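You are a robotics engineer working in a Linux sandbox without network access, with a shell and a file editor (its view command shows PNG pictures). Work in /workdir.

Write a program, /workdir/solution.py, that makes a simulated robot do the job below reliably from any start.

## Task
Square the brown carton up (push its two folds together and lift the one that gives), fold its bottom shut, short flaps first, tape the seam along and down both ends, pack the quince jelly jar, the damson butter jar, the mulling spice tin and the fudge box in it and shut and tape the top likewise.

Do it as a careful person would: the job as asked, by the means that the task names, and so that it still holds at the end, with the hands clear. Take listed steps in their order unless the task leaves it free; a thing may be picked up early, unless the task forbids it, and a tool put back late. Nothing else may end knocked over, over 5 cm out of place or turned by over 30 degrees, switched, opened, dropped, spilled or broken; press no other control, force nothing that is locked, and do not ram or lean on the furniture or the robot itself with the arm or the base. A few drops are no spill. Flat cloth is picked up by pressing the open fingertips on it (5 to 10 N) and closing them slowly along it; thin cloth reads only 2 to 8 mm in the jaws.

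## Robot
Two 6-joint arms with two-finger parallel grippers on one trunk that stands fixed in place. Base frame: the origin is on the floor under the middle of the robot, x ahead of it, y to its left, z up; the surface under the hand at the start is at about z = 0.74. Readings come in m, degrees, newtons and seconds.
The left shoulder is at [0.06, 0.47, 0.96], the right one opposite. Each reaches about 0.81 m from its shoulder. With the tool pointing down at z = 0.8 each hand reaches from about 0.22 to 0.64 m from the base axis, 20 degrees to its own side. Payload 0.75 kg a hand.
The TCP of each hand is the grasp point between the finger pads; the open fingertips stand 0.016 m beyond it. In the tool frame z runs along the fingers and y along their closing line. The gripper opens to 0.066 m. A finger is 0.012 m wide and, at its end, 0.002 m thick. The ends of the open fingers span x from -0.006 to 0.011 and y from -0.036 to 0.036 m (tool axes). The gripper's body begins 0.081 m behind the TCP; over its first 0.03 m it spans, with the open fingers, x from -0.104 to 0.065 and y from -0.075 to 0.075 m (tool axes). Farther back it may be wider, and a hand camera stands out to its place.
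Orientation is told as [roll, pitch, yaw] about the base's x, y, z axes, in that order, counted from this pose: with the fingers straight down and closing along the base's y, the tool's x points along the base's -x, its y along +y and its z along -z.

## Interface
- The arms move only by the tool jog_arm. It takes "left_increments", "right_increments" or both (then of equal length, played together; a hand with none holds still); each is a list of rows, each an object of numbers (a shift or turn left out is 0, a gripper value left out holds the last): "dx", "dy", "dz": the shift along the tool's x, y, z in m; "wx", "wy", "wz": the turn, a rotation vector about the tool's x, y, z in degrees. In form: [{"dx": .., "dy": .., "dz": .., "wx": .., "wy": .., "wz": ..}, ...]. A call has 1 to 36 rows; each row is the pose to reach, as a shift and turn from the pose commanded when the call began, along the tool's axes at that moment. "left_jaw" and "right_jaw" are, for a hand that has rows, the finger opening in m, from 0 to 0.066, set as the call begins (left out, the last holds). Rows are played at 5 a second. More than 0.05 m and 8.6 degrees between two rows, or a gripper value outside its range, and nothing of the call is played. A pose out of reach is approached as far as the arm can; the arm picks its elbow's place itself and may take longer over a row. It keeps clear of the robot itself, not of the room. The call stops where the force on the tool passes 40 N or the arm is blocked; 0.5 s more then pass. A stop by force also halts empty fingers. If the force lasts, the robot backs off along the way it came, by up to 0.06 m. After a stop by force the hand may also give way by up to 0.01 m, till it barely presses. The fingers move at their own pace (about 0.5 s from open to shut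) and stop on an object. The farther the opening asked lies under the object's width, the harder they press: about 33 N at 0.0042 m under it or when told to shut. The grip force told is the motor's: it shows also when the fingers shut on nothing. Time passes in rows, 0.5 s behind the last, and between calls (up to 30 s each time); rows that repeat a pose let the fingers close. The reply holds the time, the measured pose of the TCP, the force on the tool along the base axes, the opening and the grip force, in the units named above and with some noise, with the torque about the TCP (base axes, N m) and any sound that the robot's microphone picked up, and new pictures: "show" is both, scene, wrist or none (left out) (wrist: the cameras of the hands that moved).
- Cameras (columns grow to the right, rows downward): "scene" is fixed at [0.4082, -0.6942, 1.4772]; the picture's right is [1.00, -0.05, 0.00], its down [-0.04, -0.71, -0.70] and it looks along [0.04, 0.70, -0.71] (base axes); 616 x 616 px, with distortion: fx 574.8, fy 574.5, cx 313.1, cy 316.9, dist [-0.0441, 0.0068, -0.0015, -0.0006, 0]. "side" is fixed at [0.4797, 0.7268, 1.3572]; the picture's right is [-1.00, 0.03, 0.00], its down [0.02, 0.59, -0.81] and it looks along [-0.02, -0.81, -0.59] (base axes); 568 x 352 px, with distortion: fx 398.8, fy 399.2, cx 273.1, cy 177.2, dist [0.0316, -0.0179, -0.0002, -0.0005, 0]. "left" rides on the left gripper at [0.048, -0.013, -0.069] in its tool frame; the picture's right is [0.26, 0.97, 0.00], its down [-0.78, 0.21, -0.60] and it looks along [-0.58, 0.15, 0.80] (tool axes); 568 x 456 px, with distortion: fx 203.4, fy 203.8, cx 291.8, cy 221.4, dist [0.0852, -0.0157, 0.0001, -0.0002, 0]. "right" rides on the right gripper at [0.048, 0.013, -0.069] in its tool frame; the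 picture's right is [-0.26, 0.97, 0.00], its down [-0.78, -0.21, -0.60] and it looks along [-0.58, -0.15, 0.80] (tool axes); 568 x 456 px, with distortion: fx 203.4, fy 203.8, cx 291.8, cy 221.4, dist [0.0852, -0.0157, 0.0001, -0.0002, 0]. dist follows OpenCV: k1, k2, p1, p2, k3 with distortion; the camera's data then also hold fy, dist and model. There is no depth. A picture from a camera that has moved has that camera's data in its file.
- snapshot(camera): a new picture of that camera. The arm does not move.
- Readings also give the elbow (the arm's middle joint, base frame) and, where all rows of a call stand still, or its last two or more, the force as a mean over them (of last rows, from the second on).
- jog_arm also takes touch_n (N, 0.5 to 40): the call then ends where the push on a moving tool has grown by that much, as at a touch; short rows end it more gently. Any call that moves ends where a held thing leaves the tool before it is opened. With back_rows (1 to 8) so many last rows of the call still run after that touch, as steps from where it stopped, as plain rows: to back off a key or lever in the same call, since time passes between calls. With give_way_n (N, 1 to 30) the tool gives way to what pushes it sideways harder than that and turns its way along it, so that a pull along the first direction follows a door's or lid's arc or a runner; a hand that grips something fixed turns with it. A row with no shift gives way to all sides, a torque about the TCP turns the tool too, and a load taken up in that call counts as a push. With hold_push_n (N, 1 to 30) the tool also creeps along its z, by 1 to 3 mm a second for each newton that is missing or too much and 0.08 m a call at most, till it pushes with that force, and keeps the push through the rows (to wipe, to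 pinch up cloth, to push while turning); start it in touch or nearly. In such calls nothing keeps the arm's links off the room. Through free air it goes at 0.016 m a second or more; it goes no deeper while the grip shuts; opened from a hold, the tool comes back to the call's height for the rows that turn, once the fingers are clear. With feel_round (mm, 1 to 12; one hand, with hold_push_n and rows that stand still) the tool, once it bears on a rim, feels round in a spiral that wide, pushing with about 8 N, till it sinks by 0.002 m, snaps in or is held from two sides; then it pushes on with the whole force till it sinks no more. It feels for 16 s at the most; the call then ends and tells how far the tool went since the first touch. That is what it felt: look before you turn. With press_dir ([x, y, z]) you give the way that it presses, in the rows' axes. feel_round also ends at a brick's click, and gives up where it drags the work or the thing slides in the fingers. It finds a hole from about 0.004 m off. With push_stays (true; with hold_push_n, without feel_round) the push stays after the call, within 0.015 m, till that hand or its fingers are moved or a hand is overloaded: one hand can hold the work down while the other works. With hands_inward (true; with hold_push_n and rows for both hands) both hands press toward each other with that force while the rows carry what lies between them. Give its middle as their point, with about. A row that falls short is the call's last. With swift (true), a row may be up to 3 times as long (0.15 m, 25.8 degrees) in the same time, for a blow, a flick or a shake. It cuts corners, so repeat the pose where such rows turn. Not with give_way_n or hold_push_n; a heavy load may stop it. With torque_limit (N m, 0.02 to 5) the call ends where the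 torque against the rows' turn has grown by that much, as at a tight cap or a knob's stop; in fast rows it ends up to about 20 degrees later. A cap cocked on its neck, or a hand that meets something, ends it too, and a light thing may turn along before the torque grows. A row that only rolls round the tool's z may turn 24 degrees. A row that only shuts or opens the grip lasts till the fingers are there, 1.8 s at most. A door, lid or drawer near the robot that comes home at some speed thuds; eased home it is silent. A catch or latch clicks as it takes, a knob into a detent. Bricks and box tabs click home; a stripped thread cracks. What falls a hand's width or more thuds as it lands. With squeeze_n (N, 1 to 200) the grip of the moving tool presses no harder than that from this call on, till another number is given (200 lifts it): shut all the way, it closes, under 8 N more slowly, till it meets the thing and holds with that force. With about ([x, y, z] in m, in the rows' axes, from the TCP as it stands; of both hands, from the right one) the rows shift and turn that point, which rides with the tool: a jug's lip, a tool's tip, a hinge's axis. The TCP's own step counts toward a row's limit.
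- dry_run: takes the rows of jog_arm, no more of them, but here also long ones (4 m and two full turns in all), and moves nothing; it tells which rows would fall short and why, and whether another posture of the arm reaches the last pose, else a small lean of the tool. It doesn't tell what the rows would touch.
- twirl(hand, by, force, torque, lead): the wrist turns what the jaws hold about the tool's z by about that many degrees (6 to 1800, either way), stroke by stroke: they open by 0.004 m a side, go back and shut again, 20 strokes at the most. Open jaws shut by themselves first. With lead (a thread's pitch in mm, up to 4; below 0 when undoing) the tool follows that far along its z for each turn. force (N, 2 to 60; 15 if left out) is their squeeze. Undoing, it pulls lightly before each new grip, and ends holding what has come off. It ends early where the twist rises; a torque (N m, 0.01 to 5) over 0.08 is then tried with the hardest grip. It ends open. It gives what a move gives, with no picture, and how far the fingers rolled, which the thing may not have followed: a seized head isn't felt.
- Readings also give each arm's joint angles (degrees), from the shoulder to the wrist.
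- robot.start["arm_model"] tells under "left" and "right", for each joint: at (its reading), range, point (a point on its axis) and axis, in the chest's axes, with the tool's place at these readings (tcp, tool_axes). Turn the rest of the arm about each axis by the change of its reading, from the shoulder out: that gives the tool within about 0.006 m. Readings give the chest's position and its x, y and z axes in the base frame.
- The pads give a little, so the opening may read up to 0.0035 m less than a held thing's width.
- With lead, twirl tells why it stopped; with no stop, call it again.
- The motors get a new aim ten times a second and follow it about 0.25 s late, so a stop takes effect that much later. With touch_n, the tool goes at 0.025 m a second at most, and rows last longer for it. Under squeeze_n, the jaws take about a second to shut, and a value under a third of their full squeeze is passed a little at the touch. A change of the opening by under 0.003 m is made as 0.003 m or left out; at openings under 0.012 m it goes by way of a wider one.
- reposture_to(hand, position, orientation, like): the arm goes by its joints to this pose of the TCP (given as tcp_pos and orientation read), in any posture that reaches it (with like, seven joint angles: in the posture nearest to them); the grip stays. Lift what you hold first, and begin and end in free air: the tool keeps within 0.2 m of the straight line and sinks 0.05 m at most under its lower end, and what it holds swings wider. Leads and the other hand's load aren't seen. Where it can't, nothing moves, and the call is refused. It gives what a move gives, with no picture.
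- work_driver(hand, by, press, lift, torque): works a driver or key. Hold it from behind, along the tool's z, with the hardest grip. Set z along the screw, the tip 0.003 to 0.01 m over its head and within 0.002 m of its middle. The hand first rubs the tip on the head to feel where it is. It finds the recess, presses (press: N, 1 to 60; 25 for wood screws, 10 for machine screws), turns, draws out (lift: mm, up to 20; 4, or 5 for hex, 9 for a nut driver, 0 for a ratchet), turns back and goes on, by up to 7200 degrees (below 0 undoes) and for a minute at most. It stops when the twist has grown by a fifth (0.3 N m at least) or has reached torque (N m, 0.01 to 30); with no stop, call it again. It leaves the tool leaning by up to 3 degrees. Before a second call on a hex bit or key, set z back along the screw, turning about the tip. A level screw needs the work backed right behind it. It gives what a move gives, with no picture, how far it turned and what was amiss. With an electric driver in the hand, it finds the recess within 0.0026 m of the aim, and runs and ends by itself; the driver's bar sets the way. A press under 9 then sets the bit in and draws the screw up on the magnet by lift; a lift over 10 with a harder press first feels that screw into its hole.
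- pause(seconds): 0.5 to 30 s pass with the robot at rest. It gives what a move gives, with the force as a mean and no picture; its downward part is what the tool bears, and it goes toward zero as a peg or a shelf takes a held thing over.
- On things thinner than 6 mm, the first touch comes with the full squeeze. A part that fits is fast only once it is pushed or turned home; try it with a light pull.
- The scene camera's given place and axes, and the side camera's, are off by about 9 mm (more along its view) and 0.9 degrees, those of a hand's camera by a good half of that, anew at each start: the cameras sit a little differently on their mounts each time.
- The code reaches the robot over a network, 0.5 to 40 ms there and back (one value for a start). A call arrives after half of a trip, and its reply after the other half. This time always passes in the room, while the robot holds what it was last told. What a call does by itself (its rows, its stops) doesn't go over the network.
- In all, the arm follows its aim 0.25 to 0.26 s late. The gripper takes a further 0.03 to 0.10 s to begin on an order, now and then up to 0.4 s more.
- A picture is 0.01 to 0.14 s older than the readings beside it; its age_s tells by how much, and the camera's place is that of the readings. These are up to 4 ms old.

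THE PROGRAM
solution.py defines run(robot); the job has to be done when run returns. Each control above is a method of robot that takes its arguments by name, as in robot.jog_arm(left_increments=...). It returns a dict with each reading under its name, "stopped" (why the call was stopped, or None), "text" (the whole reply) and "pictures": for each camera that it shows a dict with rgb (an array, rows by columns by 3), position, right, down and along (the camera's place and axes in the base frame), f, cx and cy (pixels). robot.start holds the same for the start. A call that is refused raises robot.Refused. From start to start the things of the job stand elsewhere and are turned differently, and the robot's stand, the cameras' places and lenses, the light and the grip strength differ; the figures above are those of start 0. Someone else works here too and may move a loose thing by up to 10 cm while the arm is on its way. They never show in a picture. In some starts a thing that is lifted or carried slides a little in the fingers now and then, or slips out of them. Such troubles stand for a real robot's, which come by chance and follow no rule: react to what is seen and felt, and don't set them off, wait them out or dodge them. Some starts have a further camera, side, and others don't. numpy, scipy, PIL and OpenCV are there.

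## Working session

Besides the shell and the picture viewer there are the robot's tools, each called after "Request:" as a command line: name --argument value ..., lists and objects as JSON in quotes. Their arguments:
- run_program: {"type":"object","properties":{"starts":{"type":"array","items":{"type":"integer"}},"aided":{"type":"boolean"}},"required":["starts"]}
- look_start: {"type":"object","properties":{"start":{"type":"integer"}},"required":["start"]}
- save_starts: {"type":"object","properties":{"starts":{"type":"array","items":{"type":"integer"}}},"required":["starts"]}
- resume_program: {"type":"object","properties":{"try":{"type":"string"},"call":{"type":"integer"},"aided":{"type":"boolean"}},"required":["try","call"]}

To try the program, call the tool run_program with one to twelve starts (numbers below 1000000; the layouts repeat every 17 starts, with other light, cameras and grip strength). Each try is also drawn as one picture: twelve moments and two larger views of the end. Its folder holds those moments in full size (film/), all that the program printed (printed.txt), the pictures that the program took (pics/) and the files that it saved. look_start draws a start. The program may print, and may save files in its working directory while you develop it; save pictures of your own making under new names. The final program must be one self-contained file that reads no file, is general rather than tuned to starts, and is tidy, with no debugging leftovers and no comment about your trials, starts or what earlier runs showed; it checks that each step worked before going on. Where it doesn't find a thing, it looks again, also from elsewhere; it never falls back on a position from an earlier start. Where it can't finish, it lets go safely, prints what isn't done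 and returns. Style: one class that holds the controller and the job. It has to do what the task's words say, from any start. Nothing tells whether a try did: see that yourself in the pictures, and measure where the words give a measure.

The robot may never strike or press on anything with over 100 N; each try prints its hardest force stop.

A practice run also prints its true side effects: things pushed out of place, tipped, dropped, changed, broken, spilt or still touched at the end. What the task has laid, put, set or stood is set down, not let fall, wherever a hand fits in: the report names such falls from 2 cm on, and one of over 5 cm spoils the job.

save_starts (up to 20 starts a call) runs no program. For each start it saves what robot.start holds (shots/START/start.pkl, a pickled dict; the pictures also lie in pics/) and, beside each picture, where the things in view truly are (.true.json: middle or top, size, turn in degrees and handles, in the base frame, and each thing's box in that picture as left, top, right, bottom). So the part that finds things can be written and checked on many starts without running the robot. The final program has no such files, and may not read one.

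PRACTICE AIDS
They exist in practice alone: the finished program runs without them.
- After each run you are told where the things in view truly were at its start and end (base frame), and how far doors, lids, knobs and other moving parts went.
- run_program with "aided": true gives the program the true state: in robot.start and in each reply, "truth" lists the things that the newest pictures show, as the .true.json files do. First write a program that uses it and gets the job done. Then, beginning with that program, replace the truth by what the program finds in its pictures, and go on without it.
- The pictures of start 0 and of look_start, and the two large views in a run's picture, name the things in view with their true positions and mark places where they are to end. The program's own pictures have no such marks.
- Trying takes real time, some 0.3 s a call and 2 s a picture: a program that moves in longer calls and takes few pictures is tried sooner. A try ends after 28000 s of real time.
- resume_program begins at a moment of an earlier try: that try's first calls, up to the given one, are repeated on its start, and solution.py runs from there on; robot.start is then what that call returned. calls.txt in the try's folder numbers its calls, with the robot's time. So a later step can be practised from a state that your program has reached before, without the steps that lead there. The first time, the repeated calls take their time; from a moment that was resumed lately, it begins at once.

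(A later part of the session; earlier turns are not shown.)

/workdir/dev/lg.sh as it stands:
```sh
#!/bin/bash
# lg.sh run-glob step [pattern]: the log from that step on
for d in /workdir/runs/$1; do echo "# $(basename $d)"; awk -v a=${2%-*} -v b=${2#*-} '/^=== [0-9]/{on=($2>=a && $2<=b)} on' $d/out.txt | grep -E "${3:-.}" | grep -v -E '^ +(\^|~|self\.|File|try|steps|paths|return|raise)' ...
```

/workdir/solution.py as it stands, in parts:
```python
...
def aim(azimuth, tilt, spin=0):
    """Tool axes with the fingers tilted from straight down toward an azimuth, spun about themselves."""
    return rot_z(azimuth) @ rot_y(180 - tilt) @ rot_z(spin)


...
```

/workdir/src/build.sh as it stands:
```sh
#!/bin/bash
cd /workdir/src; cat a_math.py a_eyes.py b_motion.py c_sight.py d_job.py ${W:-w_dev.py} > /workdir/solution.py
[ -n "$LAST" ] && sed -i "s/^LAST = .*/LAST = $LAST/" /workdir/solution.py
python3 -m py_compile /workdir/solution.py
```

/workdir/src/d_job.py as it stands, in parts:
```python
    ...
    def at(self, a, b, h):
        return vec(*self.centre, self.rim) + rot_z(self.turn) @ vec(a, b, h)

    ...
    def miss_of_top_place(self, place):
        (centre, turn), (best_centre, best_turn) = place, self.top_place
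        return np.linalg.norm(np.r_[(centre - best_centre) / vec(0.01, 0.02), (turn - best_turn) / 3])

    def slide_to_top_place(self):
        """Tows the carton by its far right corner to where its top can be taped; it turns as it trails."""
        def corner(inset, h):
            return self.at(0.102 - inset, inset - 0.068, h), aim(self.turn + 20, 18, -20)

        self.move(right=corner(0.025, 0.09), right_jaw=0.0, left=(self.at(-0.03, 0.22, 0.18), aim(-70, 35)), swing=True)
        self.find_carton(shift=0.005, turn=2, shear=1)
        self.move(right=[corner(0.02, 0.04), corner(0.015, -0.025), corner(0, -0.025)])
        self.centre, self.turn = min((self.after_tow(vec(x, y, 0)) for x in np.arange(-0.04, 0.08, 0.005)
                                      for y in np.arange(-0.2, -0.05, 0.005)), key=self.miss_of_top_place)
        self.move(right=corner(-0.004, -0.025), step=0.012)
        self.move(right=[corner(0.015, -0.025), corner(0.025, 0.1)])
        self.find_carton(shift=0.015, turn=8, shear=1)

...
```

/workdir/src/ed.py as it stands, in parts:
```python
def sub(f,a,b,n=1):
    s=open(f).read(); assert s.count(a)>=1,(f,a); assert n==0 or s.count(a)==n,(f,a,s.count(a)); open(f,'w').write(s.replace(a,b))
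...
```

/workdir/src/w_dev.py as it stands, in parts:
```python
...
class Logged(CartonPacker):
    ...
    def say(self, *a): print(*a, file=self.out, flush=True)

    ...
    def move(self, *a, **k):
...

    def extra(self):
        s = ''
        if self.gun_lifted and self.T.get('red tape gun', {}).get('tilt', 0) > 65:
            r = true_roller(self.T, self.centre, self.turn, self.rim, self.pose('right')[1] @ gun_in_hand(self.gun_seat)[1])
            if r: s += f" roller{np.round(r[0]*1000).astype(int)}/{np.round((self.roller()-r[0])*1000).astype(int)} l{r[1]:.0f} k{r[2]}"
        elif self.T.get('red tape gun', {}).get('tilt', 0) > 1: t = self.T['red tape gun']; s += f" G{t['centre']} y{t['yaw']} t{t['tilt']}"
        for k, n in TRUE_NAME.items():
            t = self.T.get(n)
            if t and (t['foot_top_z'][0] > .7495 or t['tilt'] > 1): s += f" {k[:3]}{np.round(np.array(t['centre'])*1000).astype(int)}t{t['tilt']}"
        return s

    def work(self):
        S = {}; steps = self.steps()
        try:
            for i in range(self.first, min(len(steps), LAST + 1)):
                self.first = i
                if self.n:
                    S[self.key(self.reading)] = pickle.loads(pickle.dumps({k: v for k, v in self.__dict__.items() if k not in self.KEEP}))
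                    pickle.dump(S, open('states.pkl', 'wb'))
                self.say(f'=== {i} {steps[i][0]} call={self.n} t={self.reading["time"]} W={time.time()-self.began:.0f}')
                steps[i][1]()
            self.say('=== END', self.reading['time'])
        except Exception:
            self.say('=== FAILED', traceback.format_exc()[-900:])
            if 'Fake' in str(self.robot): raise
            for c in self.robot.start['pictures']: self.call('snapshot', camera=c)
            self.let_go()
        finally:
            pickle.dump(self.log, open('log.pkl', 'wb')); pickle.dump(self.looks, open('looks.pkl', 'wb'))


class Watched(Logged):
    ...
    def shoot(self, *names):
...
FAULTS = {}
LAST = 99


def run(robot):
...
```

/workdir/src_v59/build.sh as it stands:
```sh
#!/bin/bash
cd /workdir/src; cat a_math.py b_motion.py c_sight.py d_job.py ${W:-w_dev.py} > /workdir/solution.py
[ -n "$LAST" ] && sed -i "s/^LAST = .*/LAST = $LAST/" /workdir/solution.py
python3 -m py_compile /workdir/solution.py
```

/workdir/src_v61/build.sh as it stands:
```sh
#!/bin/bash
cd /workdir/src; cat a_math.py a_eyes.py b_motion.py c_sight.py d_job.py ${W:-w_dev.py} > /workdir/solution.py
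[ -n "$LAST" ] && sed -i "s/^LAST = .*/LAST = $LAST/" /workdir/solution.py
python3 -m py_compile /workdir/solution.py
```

View /workdir/runs/072_start347/film.png

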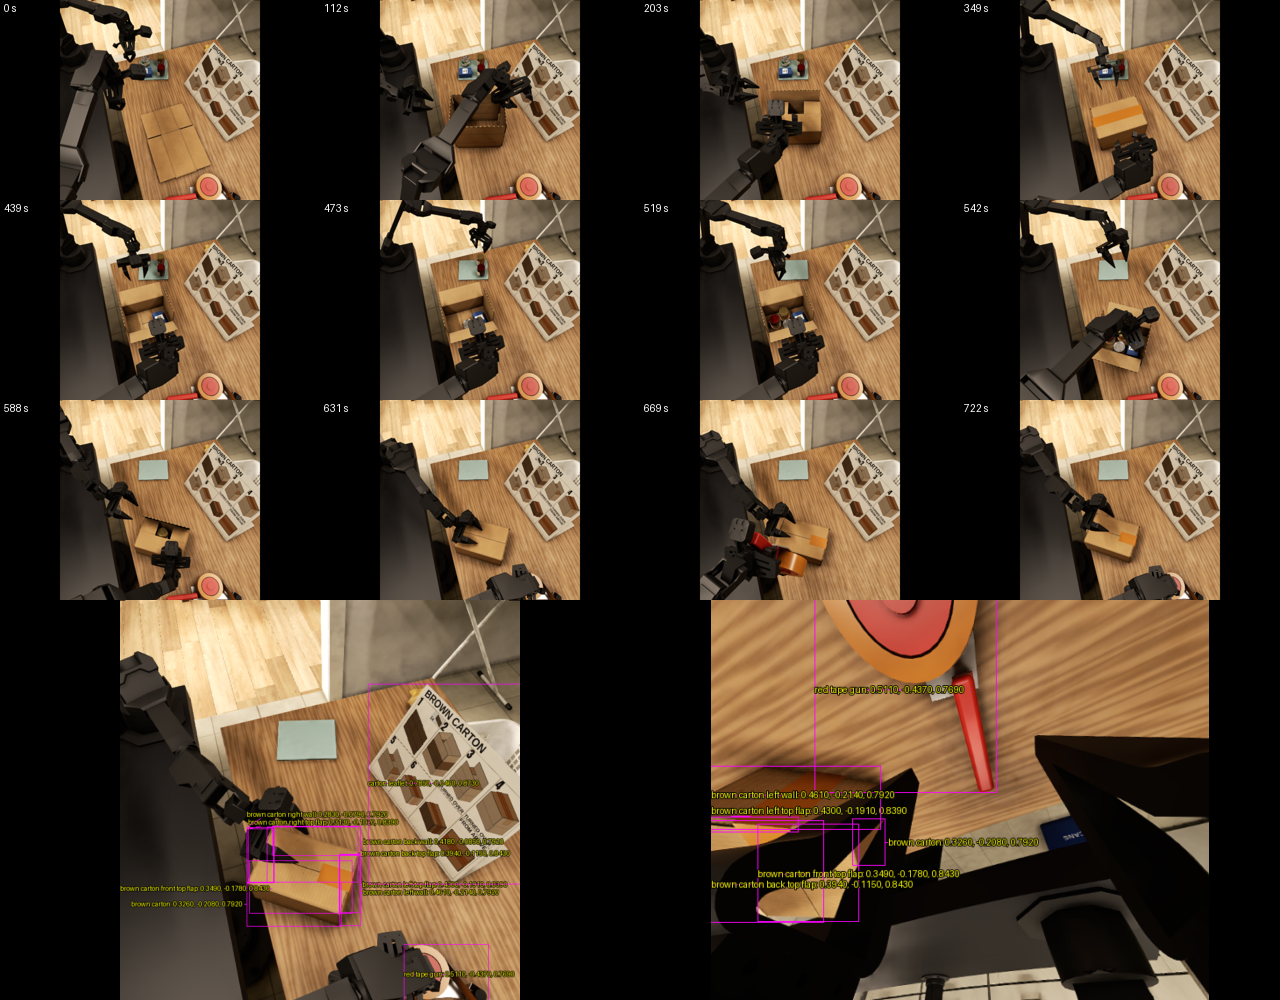

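```bash
cd /workdir/runs/072_start347; ls pics | tail -12; python3 - <<'E'
from PIL import Image
import glob
f=sorted(glob.glob('pics/*scene.png'))[-1]; im=Image.open(f); print(im.size)
w,h=im.size
im.crop((int(w*.25),int(h*.5),int(w*.75),int(h*.9))).resize((1200,960),Image.LANCZOS).save('/tmp/m.png')
E
```

```text
614_right.json
614_right.png
616_right.json
616_right.png
627_scene.json
627_scene.png
628_right.json
628_right.png
629_left.json
629_left.png
630_side.json
630_side.png
(616, 616)
```

View /tmp/m.png

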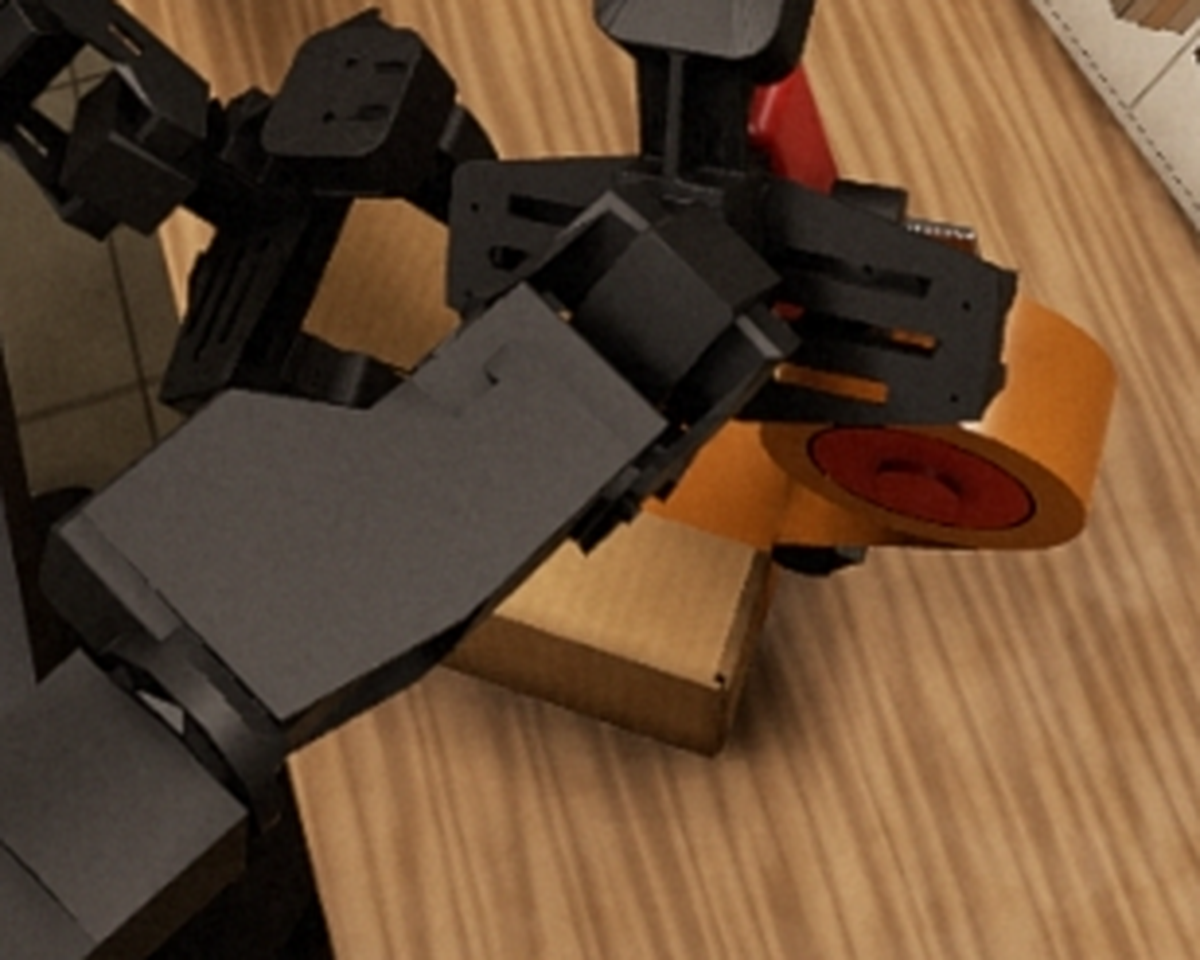

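```bash
cd /workdir/src; python3 - <<'E'
from ed import *
sub('d_job.py',"""        self.move(right=corner(0.025, 0.09), right_jaw=0.0, left=""","""        if self.miss_of_top_place((self.centre, self.turn)) < 3:
            return
        self.move(right=corner(0.025, 0.09), right_jaw=0.0, left=""")
sub('d_job.py',"np.arange(-0.2, -0.05, 0.005)","np.arange(-0.2, -0.015, 0.005)")
sub('w_dev.py',"""            self.say('=== END', self.reading['time'])
""","""            self.say('=== END', self.reading['time'])
            if INSPECT and i == 18 and 'Fake' not in str(self.robot): self.inspect()
""")
sub('w_dev.py',"""    def extra(self):
""","""    def inspect(self):
        self.move(right=[(self.at(0.1, -0.2, 0.15), aim(self.turn + 90, 20)), (self.at(0.17, -0.1, 0.05), aim(self.turn + 100, 25))], swing=True)
        self.shoot('right', 'scene')

    def extra(self):
""")
sub('w_dev.py',"LAST = 99\n","LAST = 99\nINSPECT = True\n")
E
bash build.sh; sed -i "s/^FAULTS = .*/FAULTS = {(13,'slide_to_top_place'):3,(14,'hold_seam'):3}/" ../solution.py; cat ../dev/wall.py; grep -h "^=== 13" ../runs/072_start*/out.txt
```

```text
"wall.py runs key cam : rectified end walls (a=+-0.1135), b -90..90, h +20..-110"
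import sys,pickle,glob,numpy as np,cv2
from ov import pics_of
from PIL import Image
sys.path.insert(0,'/workdir'); import solution as S
tiles=[]
for run in sys.argv[1].split(','):
 for d in sorted(glob.glob('/workdir/runs/'+run)):
  L=pickle.load(open(d+'/looks.pkl','rb'))
  for key in sys.argv[2].split(','):
    st,k=key.split(':'); c=[l for l in L if l['step']==int(st) and (k.lstrip('-').isdigit() or l['at'][0]==k)]
    if not c: continue
    for l in ([c[int(k)]] if k.lstrip('-').isdigit() else c):
      P=pics_of(d,l); j=S.CartonPacker.__new__(S.CartonPacker); j.__dict__.update(pickle.loads(l['me'])); j.reading=l['L']
      if 'after' in l: j.state=l['after']; j.centre,j.turn=j.state[:2],j.state[2]
      for c in sys.argv[3].split(','):
        if c not in P: continue
        v=j.view_of(c,{**l['pics'][c],'rgb':np.array(Image.open(P[c]).convert('RGB'))}); cam=j.camera(v)
        loc=(cam[0]-j.at(0,0,0))@S.rot_z(j.turn); s=np.sign(loc[0])
        if abs(loc[0])<.17: continue
        b,h=np.meshgrid(np.arange(-90,90,.6),np.arange(20,-110,-.6)); pts=j.at(0,0,0)+np.stack([0*b+s*113.5,s*b,h],-1)/1000@S.rot_z(j.turn).T
        u=np.float32(S.project(v,cam,pts)[0]); o=cv2.remap(np.array(Image.open(P[c]).convert('RGB')),u[...,0],u[...,1],cv2.INTER_CUBIC); o=np.uint8(255*(o/255.)**.6)
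        for hh in (0,25,50,75): cv2.line(o,(0,int((20+hh)/.6)),(14,int((20+hh)/.6)),(0,0,255),2)
        cv2.putText(o,f"{d.split('/')[-1]} {key} {c} {'far' if s>0 else 'near'}",(3,14),0,.42,(0,0,255),1); tiles.append(o)
n=min(5,len(tiles))
while len(tiles)%n: tiles.append(np.zeros_like(tiles[0]))
Image.fromarray(np.vstack([np.hstack(tiles[i:i+n]) for i in range(0,len(tiles),n)])).save('/tmp/m.png')
=== 13 slide the carton call=412 t=467.6 W=738
=== 13 slide the carton call=432 t=492.4 W=779
=== 13 slide the carton call=441 t=519.3 W=852
```

Request:
resume_program --try "072_start210" --call 412 --aided true

```text
start 210: the program ran to its end; ended at 662 s after 148 calls; force stops 0; side effects: none; picture: runs/073_start210/film.png
truly, at the start (base frame, m): brown carton middle [0.37, -0.14, 0.742], turned -90.0 degrees; quince jelly jar middle [0.354, 0.187, 0.784], turned -173.0 degrees; brown carton inside top [0.325, -0.14, 0.818], turned -90.0 degrees; damson butter jar middle [0.264, 0.185, 0.784], turned -173.0 degrees; mulling spice tin middle [0.352, 0.287, 0.773], turned 173.0 degrees; fudge box middle [0.262, 0.285, 0.766], turned -176.0 degrees; brown carton left wall middle [0.37, -0.105, 0.748], turned to 2.0 degrees (shut 90.0, open 0.0); brown carton left bottom flap middle [0.285, -0.105, 0.748], turned to 0.0 degrees (shut 90.0, open 0.0); brown carton front bottom flap middle [0.281, -0.14, 0.742], turned to 0.0 degrees (shut 90.0, open 0.0); brown carton left top flap middle [0.455, -0.105, 0.748], turned to 0.0 degrees (shut 90.0, open 0.0); brown carton front top flap middle [0.459, -0.14, 0.742], turned to 0.0 degrees (shut 90.0, open 0.0); preserves board middle [0.308, 0.236, 0.744], turned -179.0 degrees; brown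 carton back wall middle [0.37, -0.29, 0.751], turned to 178.0 degrees (shut 90.0, open 0.0); brown carton back bottom flap middle [0.281, -0.29, 0.751], turned to 0.0 degrees (shut 90.0, open 0.0); brown carton back top flap middle [0.459, -0.29, 0.751], turned to 0.0 degrees (shut 90.0, open 0.0); brown carton right wall middle [0.37, -0.325, 0.744], turned to 2.0 degrees (shut 90.0, open 0.0)
truly, at the end (base frame, m): brown carton middle [0.344, -0.218, 0.792], turned 146.0 degrees; brown carton left top flap middle [0.448, -0.196, 0.839], turned to 90.0 degrees (shut 90.0, open 0.0); brown carton left wall middle [0.48, -0.217, 0.792], turned to 89.4 degrees (shut 90.0, open 0.0); brown carton front top flap middle [0.366, -0.186, 0.843], turned to 90.3 degrees (shut 90.0, open 0.0); brown carton back top flap middle [0.408, -0.122, 0.843], turned to 90.3 degrees (shut 90.0, open 0.0); brown carton front bottom flap middle [0.366, -0.186, 0.742], turned to 90.0 degrees (shut 90.0, open 0.0); brown carton right top flap middle [0.326, -0.113, 0.839], turned to 90.0 degrees (shut 90.0, open 0.0); red tape gun middle [0.465, -0.556, 0.769], turned -23.0 degrees; brown carton back wall middle [0.43, -0.09, 0.792], turned to 90.6 degrees (shut 90.0, open 0.0); brown carton right wall middle [0.294, -0.091, 0.792], turned to 89.4 degrees (shut 90.0, open 0.0); brown carton right bottom flap middle [0.326, -0.113, 0.745], turned to 89.7 degrees (shut 90.0, open 0.0); carton leaflet middle [0.7, -0.109, 0.873], turned -77.0 degrees; preserves board middle [0.308, 0.236, 0.744], turned -179.0 degrees
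truly, parts that move: brown carton left wall turns from 90 (shut) to 0 (open) degrees: 2 at the start, 2 to 135 on the way, 89.4 at the end; brown carton left bottom flap turns from 90 (shut) to 0 (open) degrees: 0 at the start, 0 to 104.6 on the way, 89.7 at the end; brown carton front bottom flap turns from 90 (shut) to 0 (open) degrees: 0 at the start, -5.3 to 90.3 on the way, 90 at the end; brown carton left top flap turns from 90 (shut) to 0 (open) degrees: 0 at the start, -1.9 to 105 on the way, 90 at the end; brown carton front top flap turns from 90 (shut) to 0 (open) degrees: 0 at the start, -112.9 to 90.3 on the way, 90.3 at the end; brown carton back wall turns from 90 (shut) to 0 (open) degrees: 178 at the start, 45 to 178 on the way, 90.6 at the end; brown carton back bottom flap turns from 90 (shut) to 0 (open) degrees: 0 at the start, -24 to 90.3 on the way, 90 at the end; brown carton back top flap turns from 90 (shut) to 0 (open) degrees: 0 at the start, -109.4 to 90.3 on the way, 90.3 at the end
Trying again, as injected
Trying again, as injected
```

```bash
cd /workdir/dev; W=200 ./lg.sh "073_start210" 16-18 | grep -E "far_wall|near_wall|cut|RETRY|===" | cut -c1-24,56-200; python3 wall.py 073_start210 18:-1,18:0 right,scene,left,side; ls ../runs/073_start210/pics | tail -6; python3 - <<'E'
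from PIL import Image
import glob
f=sorted(glob.glob('/workdir/runs/073_start210/pics/*right.png'))[-1]; a=Image.open(f).convert('RGB').resize((1136,912)); b=Image.open('/tmp/m.png')
o=Image.new('RGB',(max(a.width,b.width),a.height+b.height)); o.paste(a,(0,0)); o.paste(b,(0,a.height)); o.save('/tmp/m.png')
E
```

```text
=== 16 tape the seam cal
[512] tape_far_wall:1467 L90 N90 R90 |r e=[1 1 -3] F=[2 1 3] w=22 roller[139 6 -57]/[4 -2 -1] l13 k1
[513] tape_far_wall:1468 L90 N90 R90 |r e=[4 -4 -3] F=[-10 -6 -4] w=22 roller[126 4 -58]/[2 -3 0] l10 k0
[514] tape_far_wall:1470 L90 N90 R90 |r e=[5 -6 -2] F=[-9 -6 -4] w=22 HEARD rip roller[126 3 -58]/[-10 -2 1] l9 k2
[515] tape_far_wall:1474 L90 N90 R90 |r e=[7 -8 3] F=[19 1 -4] w=22 HEARD snap,rip roller[126 2 -43]/[-13 -1 0] l11 k3
[516] tape_far_wall:1474 L90 N90 R90 |r e=[7 -9 3] F=[20 2 -5] w=22 HEARD rip roller[126 1 -33]/[-12 -2 0] l13 k2
[517] tape_far_wall:1474 L90 N90 R90 |r e=[6 -8 4] F=[20 2 -5] w=22 roller[128 2 -22]/[-16 -1 0] l15 k3
[518] tape_far_wall:1474 L90 N90 R90 |r e=[6 -8 3] F=[16 2 -6] w=22 HEARD rip roller[127 3 -11]/[-14 -2 -1] l17 k3
[519] tape_far_wall:1474 L90 N90 R90 |r e=[4 -7 6] F=[11 2 -2] w=22 HEARD rip roller[122 2 3]/[-14 -2 -1] l19 k3
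[528] tape_near_wall:1510 L90 N90 R90 |r e=[-2 -1 -2] F=[4 -15 -3] w=22 roller[-146 -4 -3]/[5 8 3] l58 k-1
[530] press_near_wall:1590 L90 N90 R90 |r e=[-1 -1 -1] F=[0 4 1] w=22 roller[-141 9 -9]/[6 -6 5] l62 k3
[531] press_near_wall:1590 L90 N90 R90 |r e=[-4 0 4] F=[-5 15 -10] w=22 roller[-126 8 -8]/[7 -3 6] l61 k3
[532] press_near_wall:1590 L90 N90 R90 |r e=[-5 1 4] F=[-6 16 -10] w=22 roller[-126 3 -12]/[11 3 10] l59 k1
[533] press_near_wall:1590 L90 N90 R90 |r e=[-7 2 5] F=[-7 16 -8] w=22 roller[-125 2 -14]/[12 5 12] l58 k0
[534] press_near_wall:1590 L90 N90 R90 |r e=[-7 3 4] F=[-8 16 -9] w=22 roller[-126 0 -20]/[17 8 17] l56 k-2
[535] press_near_wall:1590 L90 N90 R90 |r e=[-8 3 5] F=[-8 16 -8] w=22 HEARD rip roller[-127 1 -25]/[22 7 22] l54 k-2
[536] tape_near_wall:1510 L90 N90 R90 |r e=[-9 3 5] F=[-8 17 -8] w=23 roller[-127 0 -25]/[22 8 22] l54 k-3
[537] tape_near_wall:1510 L90 N90 R90 |r e=[-8 4 2] F=[-6 5 1] w=23 roller[-127 -2 -35]/[23 10 23] l53 k-4
[538] tape_near_wall:1510 L90 N90 R90 |r e=[-8 3 2] F=[-6 5 0] w=23 HEARD rip roller[-128 -2 -45]/[25 10 24] l53 k-4
[539] tape_near_wall:1510 L90 N90 R90 |r e=[-8 4 2] F=[-5 5 1] w=23 HEARD snap,rip roller[-128 -2 -53]/[25 10 24] l53 k-4
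[540] cut_tape:1544(387,N90 R90 |r e=[-5 3 5] F=[-3 16 -9] w=23 HEARD snap roller[-129 -3 -42]/[29 11 17] l39 k-5
=== 17 put the gun back 
=== 18 finish call=552 W
=== END 658.5
601_right.json
601_right.png
603_right.json
603_right.png
604_scene.json
604_scene.png
```

View /tmp/m.png

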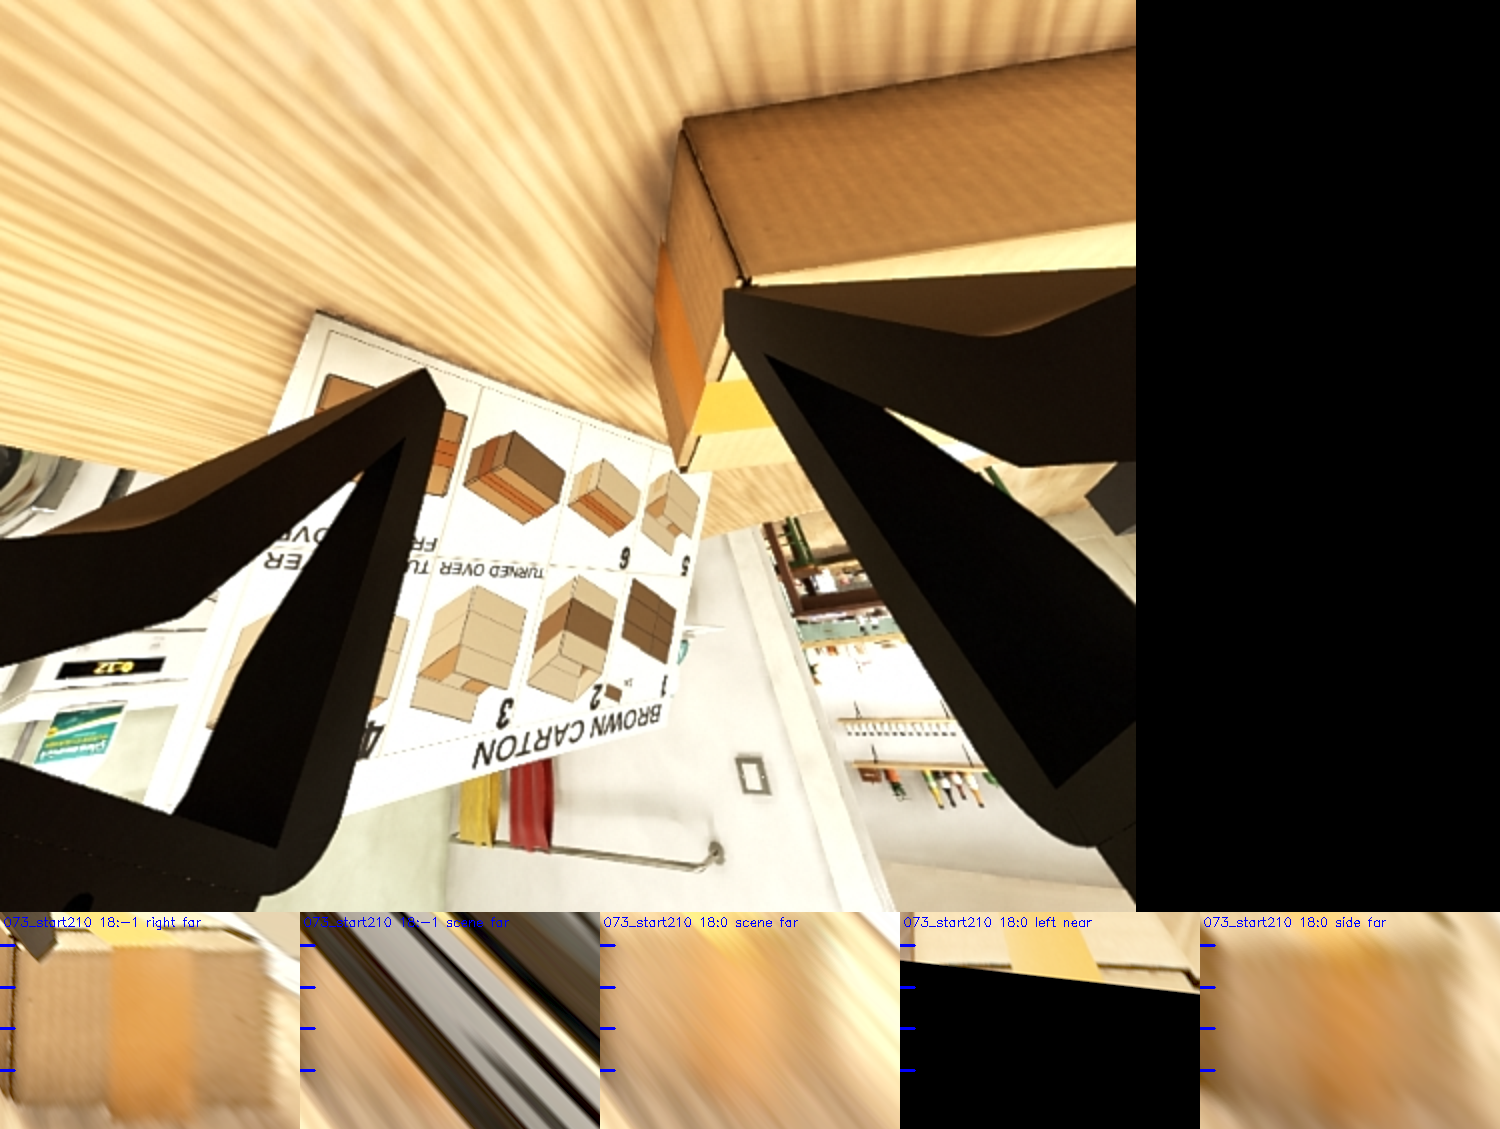

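```bash
cd /workdir/src; sed -i 's/^INSPECT = True/INSPECT = False/' w_dev.py; bash build.sh; grep -n "^FAULTS\|^LAST\|^INSPECT" ../solution.py; rm -rf ../src_v74; cp -r ../src ../src_v74
```

```text
2013:FAULTS = {}
2014:LAST = 99
2015:INSPECT = False
```

Request:
run_program --starts '[400,401,402,403,404,405,406,407,408,409,410,411]' --aided true

```text
start 400: the program ran to its end; ended at 629 s after 501 calls; force stops 0; side effects: none; picture: runs/074_start400/film.png
truly, at the start (base frame, m): brown carton middle [0.37, -0.19, 0.742], turned -90.0 degrees; quince jelly jar middle [0.327, 0.146, 0.784], turned 99.0 degrees; brown carton inside top [0.325, -0.19, 0.818], turned -90.0 degrees; damson butter jar middle [0.322, 0.236, 0.784], turned 99.0 degrees; mulling spice tin middle [0.427, 0.152, 0.773], turned 85.0 degrees; fudge box middle [0.422, 0.242, 0.766], turned 96.0 degrees; brown carton left wall middle [0.37, -0.155, 0.748], turned to 2.0 degrees (shut 90.0, open 0.0); brown carton left top flap middle [0.455, -0.155, 0.748], turned to 0.0 degrees (shut 90.0, open 0.0); brown carton front top flap middle [0.459, -0.19, 0.742], turned to 0.0 degrees (shut 90.0, open 0.0); brown carton left bottom flap middle [0.285, -0.155, 0.748], turned to 0.0 degrees (shut 90.0, open 0.0); brown carton front bottom flap middle [0.281, -0.19, 0.742], turned to 0.0 degrees (shut 90.0, open 0.0); brown carton back wall middle [0.37, -0.34, 0.751], turned to 178.0 degrees (shut 90.0, open 0.0); brown carton back top flap middle [0.459, -0.34, 0.751], turned to 0.0 degrees (shut 90.0, open 0.0); brown carton back bottom flap middle [0.281, -0.34, 0.751], turned to 0.0 degrees (shut 90.0, open 0.0); brown carton right wall middle [0.37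, -0.375, 0.744], turned to 2.0 degrees (shut 90.0, open 0.0); brown carton right top flap middle [0.455, -0.375, 0.744], turned to -0.0 degrees (shut 90.0, open 0.0)
truly, at the end (base frame, m): brown carton middle [0.348, -0.213, 0.792], turned 146.0 degrees; brown carton right top flap middle [0.329, -0.106, 0.839], turned to 90.0 degrees (shut 90.0, open 0.0); brown carton front top flap middle [0.37, -0.182, 0.843], turned to 90.3 degrees (shut 90.0, open 0.0); brown carton back top flap middle [0.408, -0.115, 0.843], turned to 90.3 degrees (shut 90.0, open 0.0); brown carton right wall middle [0.297, -0.085, 0.792], turned to 87.7 degrees (shut 90.0, open 0.0); brown carton left top flap middle [0.449, -0.191, 0.839], turned to 90.0 degrees (shut 90.0, open 0.0); brown carton back wall middle [0.43, -0.083, 0.792], turned to 92.3 degrees (shut 90.0, open 0.0); brown carton right bottom flap middle [0.329, -0.106, 0.745], turned to 89.7 degrees (shut 90.0, open 0.0); brown carton left wall middle [0.482, -0.211, 0.792], turned to 87.7 degrees (shut 90.0, open 0.0); brown carton front bottom flap middle [0.37, -0.182, 0.742], turned to 90.0 degrees (shut 90.0, open 0.0); preserves board middle [0.375, 0.194, 0.744], turned 93.0 degrees
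truly, parts that move: brown carton left wall turns from 90 (shut) to 0 (open) degrees: 2 at the start, 2 to 135 on the way, 87.7 at the end; brown carton left top flap turns from 90 (shut) to 0 (open) degrees: 0 at the start, -2.1 to 106.7 on the way, 90 at the end; brown carton front top flap turns from 90 (shut) to 0 (open) degrees: 0 at the start, -109.9 to 90.3 on the way, 90.3 at the end; brown carton left bottom flap turns from 90 (shut) to 0 (open) degrees: 0 at the start, 0 to 107.3 on the way, 89.7 at the end; brown carton front bottom flap turns from 90 (shut) to 0 (open) degrees: 0 at the start, -6.2 to 90.3 on the way, 90 at the end; brown carton back wall turns from 90 (shut) to 0 (open) degrees: 178 at the start, 45 to 178 on the way, 92.3 at the end; brown carton back top flap turns from 90 (shut) to 0 (open) degrees: 0 at the start, -114 to 90.3 on the way, 90.3 at the end; brown carton back bottom flap turns from 90 (shut) to 0 (open) degrees: 0 at the start, 0 to 90.3 on the way, 90 at the end

start 401: the program ran to its end; ended at 680 s after 544 calls; force stops 0; side effects: none; picture: runs/074_start401/film.png
truly, at the start (base frame, m): brown carton middle [0.37, -0.24, 0.742], turned -90.0 degrees; quince jelly jar middle [0.421, 0.183, 0.784], turned -115.0 degrees; brown carton inside top [0.325, -0.24, 0.818], turned -90.0 degrees; damson butter jar middle [0.375, 0.106, 0.784], turned -115.0 degrees; mulling spice tin middle [0.335, 0.234, 0.773], turned -129.0 degrees; fudge box middle [0.289, 0.157, 0.766], turned -118.0 degrees; preserves board middle [0.355, 0.17, 0.744], turned -121.0 degrees; brown carton left bottom flap middle [0.285, -0.205, 0.748], turned to 0.0 degrees (shut 90.0, open 0.0); brown carton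 left wall middle [0.37, -0.205, 0.748], turned to 2.0 degrees (shut 90.0, open 0.0); brown carton front bottom flap middle [0.281, -0.24, 0.742], turned to 0.0 degrees (shut 90.0, open 0.0); brown carton left top flap middle [0.455, -0.205, 0.748], turned to 0.0 degrees (shut 90.0, open 0.0); brown carton front top flap middle [0.459, -0.24, 0.742], turned to 0.0 degrees (shut 90.0, open 0.0); brown carton back bottom flap middle [0.281, -0.39, 0.751], turned to 0.0 degrees (shut 90.0, open 0.0); brown carton back wall middle [0.37, -0.39, 0.751], turned to 178.0 degrees (shut 90.0, open 0.0); brown carton right bottom flap middle [0.285, -0.425, 0.744], turned to -0.0 degrees (shut 90.0, open 0.0); brown carton back top flap middle [0.459, -0.39, 0.751], turned to 0.0 degrees (shut 90.0, open 0.0)
truly, at the end (base frame, m): brown carton middle [0.343, -0.225, 0.792], turned 146.0 degrees; brown carton right top flap middle [0.323, -0.119, 0.839], turned to 90.0 degrees (shut 90.0, open 0.0); brown carton front top flap middle [0.364, -0.193, 0.843], turned to 90.1 degrees (shut 90.0, open 0.0); brown carton back top flap middle [0.405, -0.128, 0.843], turned to 90.3 degrees (shut 90.0, open 0.0); brown carton right wall middle [0.292, -0.098, 0.792], turned to 89.2 degrees (shut 90.0, open 0.0); brown carton left top flap middle [0.446, -0.201, 0.839], turned to 90.0 degrees (shut 90.0, open 0.0); brown carton back wall middle [0.426, -0.096, 0.792], turned to 90.8 degrees (shut 90.0, open 0.0); brown carton right bottom flap middle [0.323, -0.119, 0.745], turned to 89.7 degrees (shut 90.0, open 0.0); brown carton left wall middle [0.478, -0.222, 0.792], turned to 89.2 degrees (shut 90.0, open 0.0); preserves board middle [0.355, 0.17, 0.744], turned -121.0 degrees
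truly, parts that move: brown carton left bottom flap turns from 90 (shut) to 0 (open) degrees: 0 at the start, 0 to 106.3 on the way, 89.7 at the end; brown carton left wall turns from 90 (shut) to 0 (open) degrees: 2 at the start, 2 to 135 on the way, 89.2 at the end; brown carton front bottom flap turns from 90 (shut) to 0 (open) degrees: 0 at the start, -6.3 to 90.3 on the way, 90 at the end; brown carton left top flap turns from 90 (shut) to 0 (open) degrees: 0 at the start, -2.3 to 105.6 on the way, 90 at the end; brown carton front top flap turns from 90 (shut) to 0 (open) degrees: 0 at the start, -108.8 to 90.3 on the way, 90.1 at the end; brown carton back bottom flap turns from 90 (shut) to 0 (open) degrees: 0 at the start, -1.5 to 90.3 on the way, 90 at the end; brown carton back wall turns from 90 (shut) to 0 (open) degrees: 178 at the start, 45 to 178 on the way, 90.8 at the end; brown carton right bottom flap turns from 90 (shut) to 0 (open) degrees: -0 at the start, -0 to 108.4 on the way, 89.7 at the end
Trying again, as the tape did not take on the near wall

start 402: the program ran to its end; ended at 699 s after 589 calls; force stops 0; side effects: none; picture: runs/074_start402/film.png
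truly, at the start (base frame, m): brown carton middle [0.42, -0.04, 0.742], turned -90.0 degrees; quince jelly jar middle [0.421, 0.304, 0.784], turned 176.0 degrees; brown carton inside top [0.375, -0.04, 0.818], turned -90.0 degrees; damson butter jar middle [0.333, 0.32, 0.784], turned 176.0 degrees; mulling spice tin middle [0.439, 0.402, 0.773], turned 162.0 degrees; fudge box middle [0.351, 0.418, 0.766], turned 173.0 degrees; brown carton left bottom flap middle [0.335, -0.005, 0.748], turned to 0.0 degrees (shut 90.0, open 0.0); preserves board middle [0.386, 0.361, 0.744], turned 170.0 degrees; brown carton front bottom flap middle [0.331, -0.04, 0.742], turned to 0.0 degrees (shut 90.0, open 0.0); brown carton left wall middle [0.42, -0.005, 0.748], turned to 2.0 degrees (shut 90.0, open 0.0); brown carton back bottom flap middle [0.331, -0.19, 0.751], turned to 0.0 degrees (shut 90.0, open 0.0); brown carton back wall middle [0.42, -0.19, 0.751], turned to 178.0 degrees (shut 90.0, open 0.0); brown carton left top flap middle [0.505, -0.005, 0.748], turned to 0.0 degrees (shut 90.0, open 0.0); brown carton front top flap middle [0.509, -0.04, 0.742], turned to 0.0 degrees (shut 90.0, open 0.0); brown carton right bottom flap middle [0.335, -0.225, 0.744], turned to -0.0 degrees (shut 90.0, open 0.0); brown carton right wall middle [0.42, -0.225, 0.744], turned to 2.0 degrees (shut 90.0, open 0.0)
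truly, at the end (base frame, m): brown carton middle [0.348, -0.221, 0.792], turned 147.0 degrees; brown carton right top flap middle [0.327, -0.115, 0.839], turned to 90.0 degrees (shut 90.0, open 0.0); brown carton front top flap middle [0.369, -0.189, 0.843], turned to 89.4 degrees (shut 90.0, open 0.0); brown carton back top flap middle [0.408, -0.122, 0.843], turned to 90.3 degrees (shut 90.0, open 0.0); brown carton right wall middle [0.294, -0.095, 0.792], turned to 88.4 degrees (shut 90.0, open 0.0); brown carton left top flap middle [0.45, -0.196, 0.839], turned to 90.0 degrees (shut 90.0, open 0.0); brown carton back wall middle [0.428, -0.09, 0.792], turned to 91.6 degrees (shut 90.0, open 0.0); brown carton right bottom flap middle [0.327, -0.115, 0.745], turned to 89.7 degrees (shut 90.0, open 0.0); brown carton left wall middle [0.482, -0.216, 0.792], turned to 88.4 degrees (shut 90.0, open 0.0); red tape gun middle [0.465, -0.388, 0.769], turned -7.0 degrees
truly, parts that move: brown carton left bottom flap turns from 90 (shut) to 0 (open) degrees: 0 at the start, 0 to 104.8 on the way, 89.7 at the end; brown carton front bottom flap turns from 90 (shut) to 0 (open) degrees: 0 at the start, -4.9 to 90.3 on the way, 90 at the end; brown carton left wall turns from 90 (shut) to 0 (open) degrees: 2 at the start, 2 to 135 on the way, 88.4 at the end; brown carton back bottom flap turns from 90 (shut) to 0 (open) degrees: 0 at the start, -1.2 to 90.3 on the way, 90 at the end; brown carton back wall turns from 90 (shut) to 0 (open) degrees: 178 at the start, 45 to 178 on the way, 91.6 at the end; brown carton left top flap turns from 90 (shut) to 0 (open) degrees: 0 at the start, -1.8 to 104.3 on the way, 90 at the end; brown carton front top flap turns from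 90 (shut) to 0 (open) degrees: 0 at the start, -113.4 to 90.3 on the way, 89.4 at the end; brown carton right bottom flap turns from 90 (shut) to 0 (open) degrees: -0 at the start, -0 to 108.4 on the way, 89.7 at the end
Trying again, as the tape did not take on the far wall
Trying again, as the tape did not take on the far wall
Trying again, as the spice tin is not in the jaws
Trying again, as the tape did not take on the near wall

start 403: the program ran to its end; ended at 651 s after 525 calls; force stops 0; side effects: none; picture: runs/074_start403/film.png
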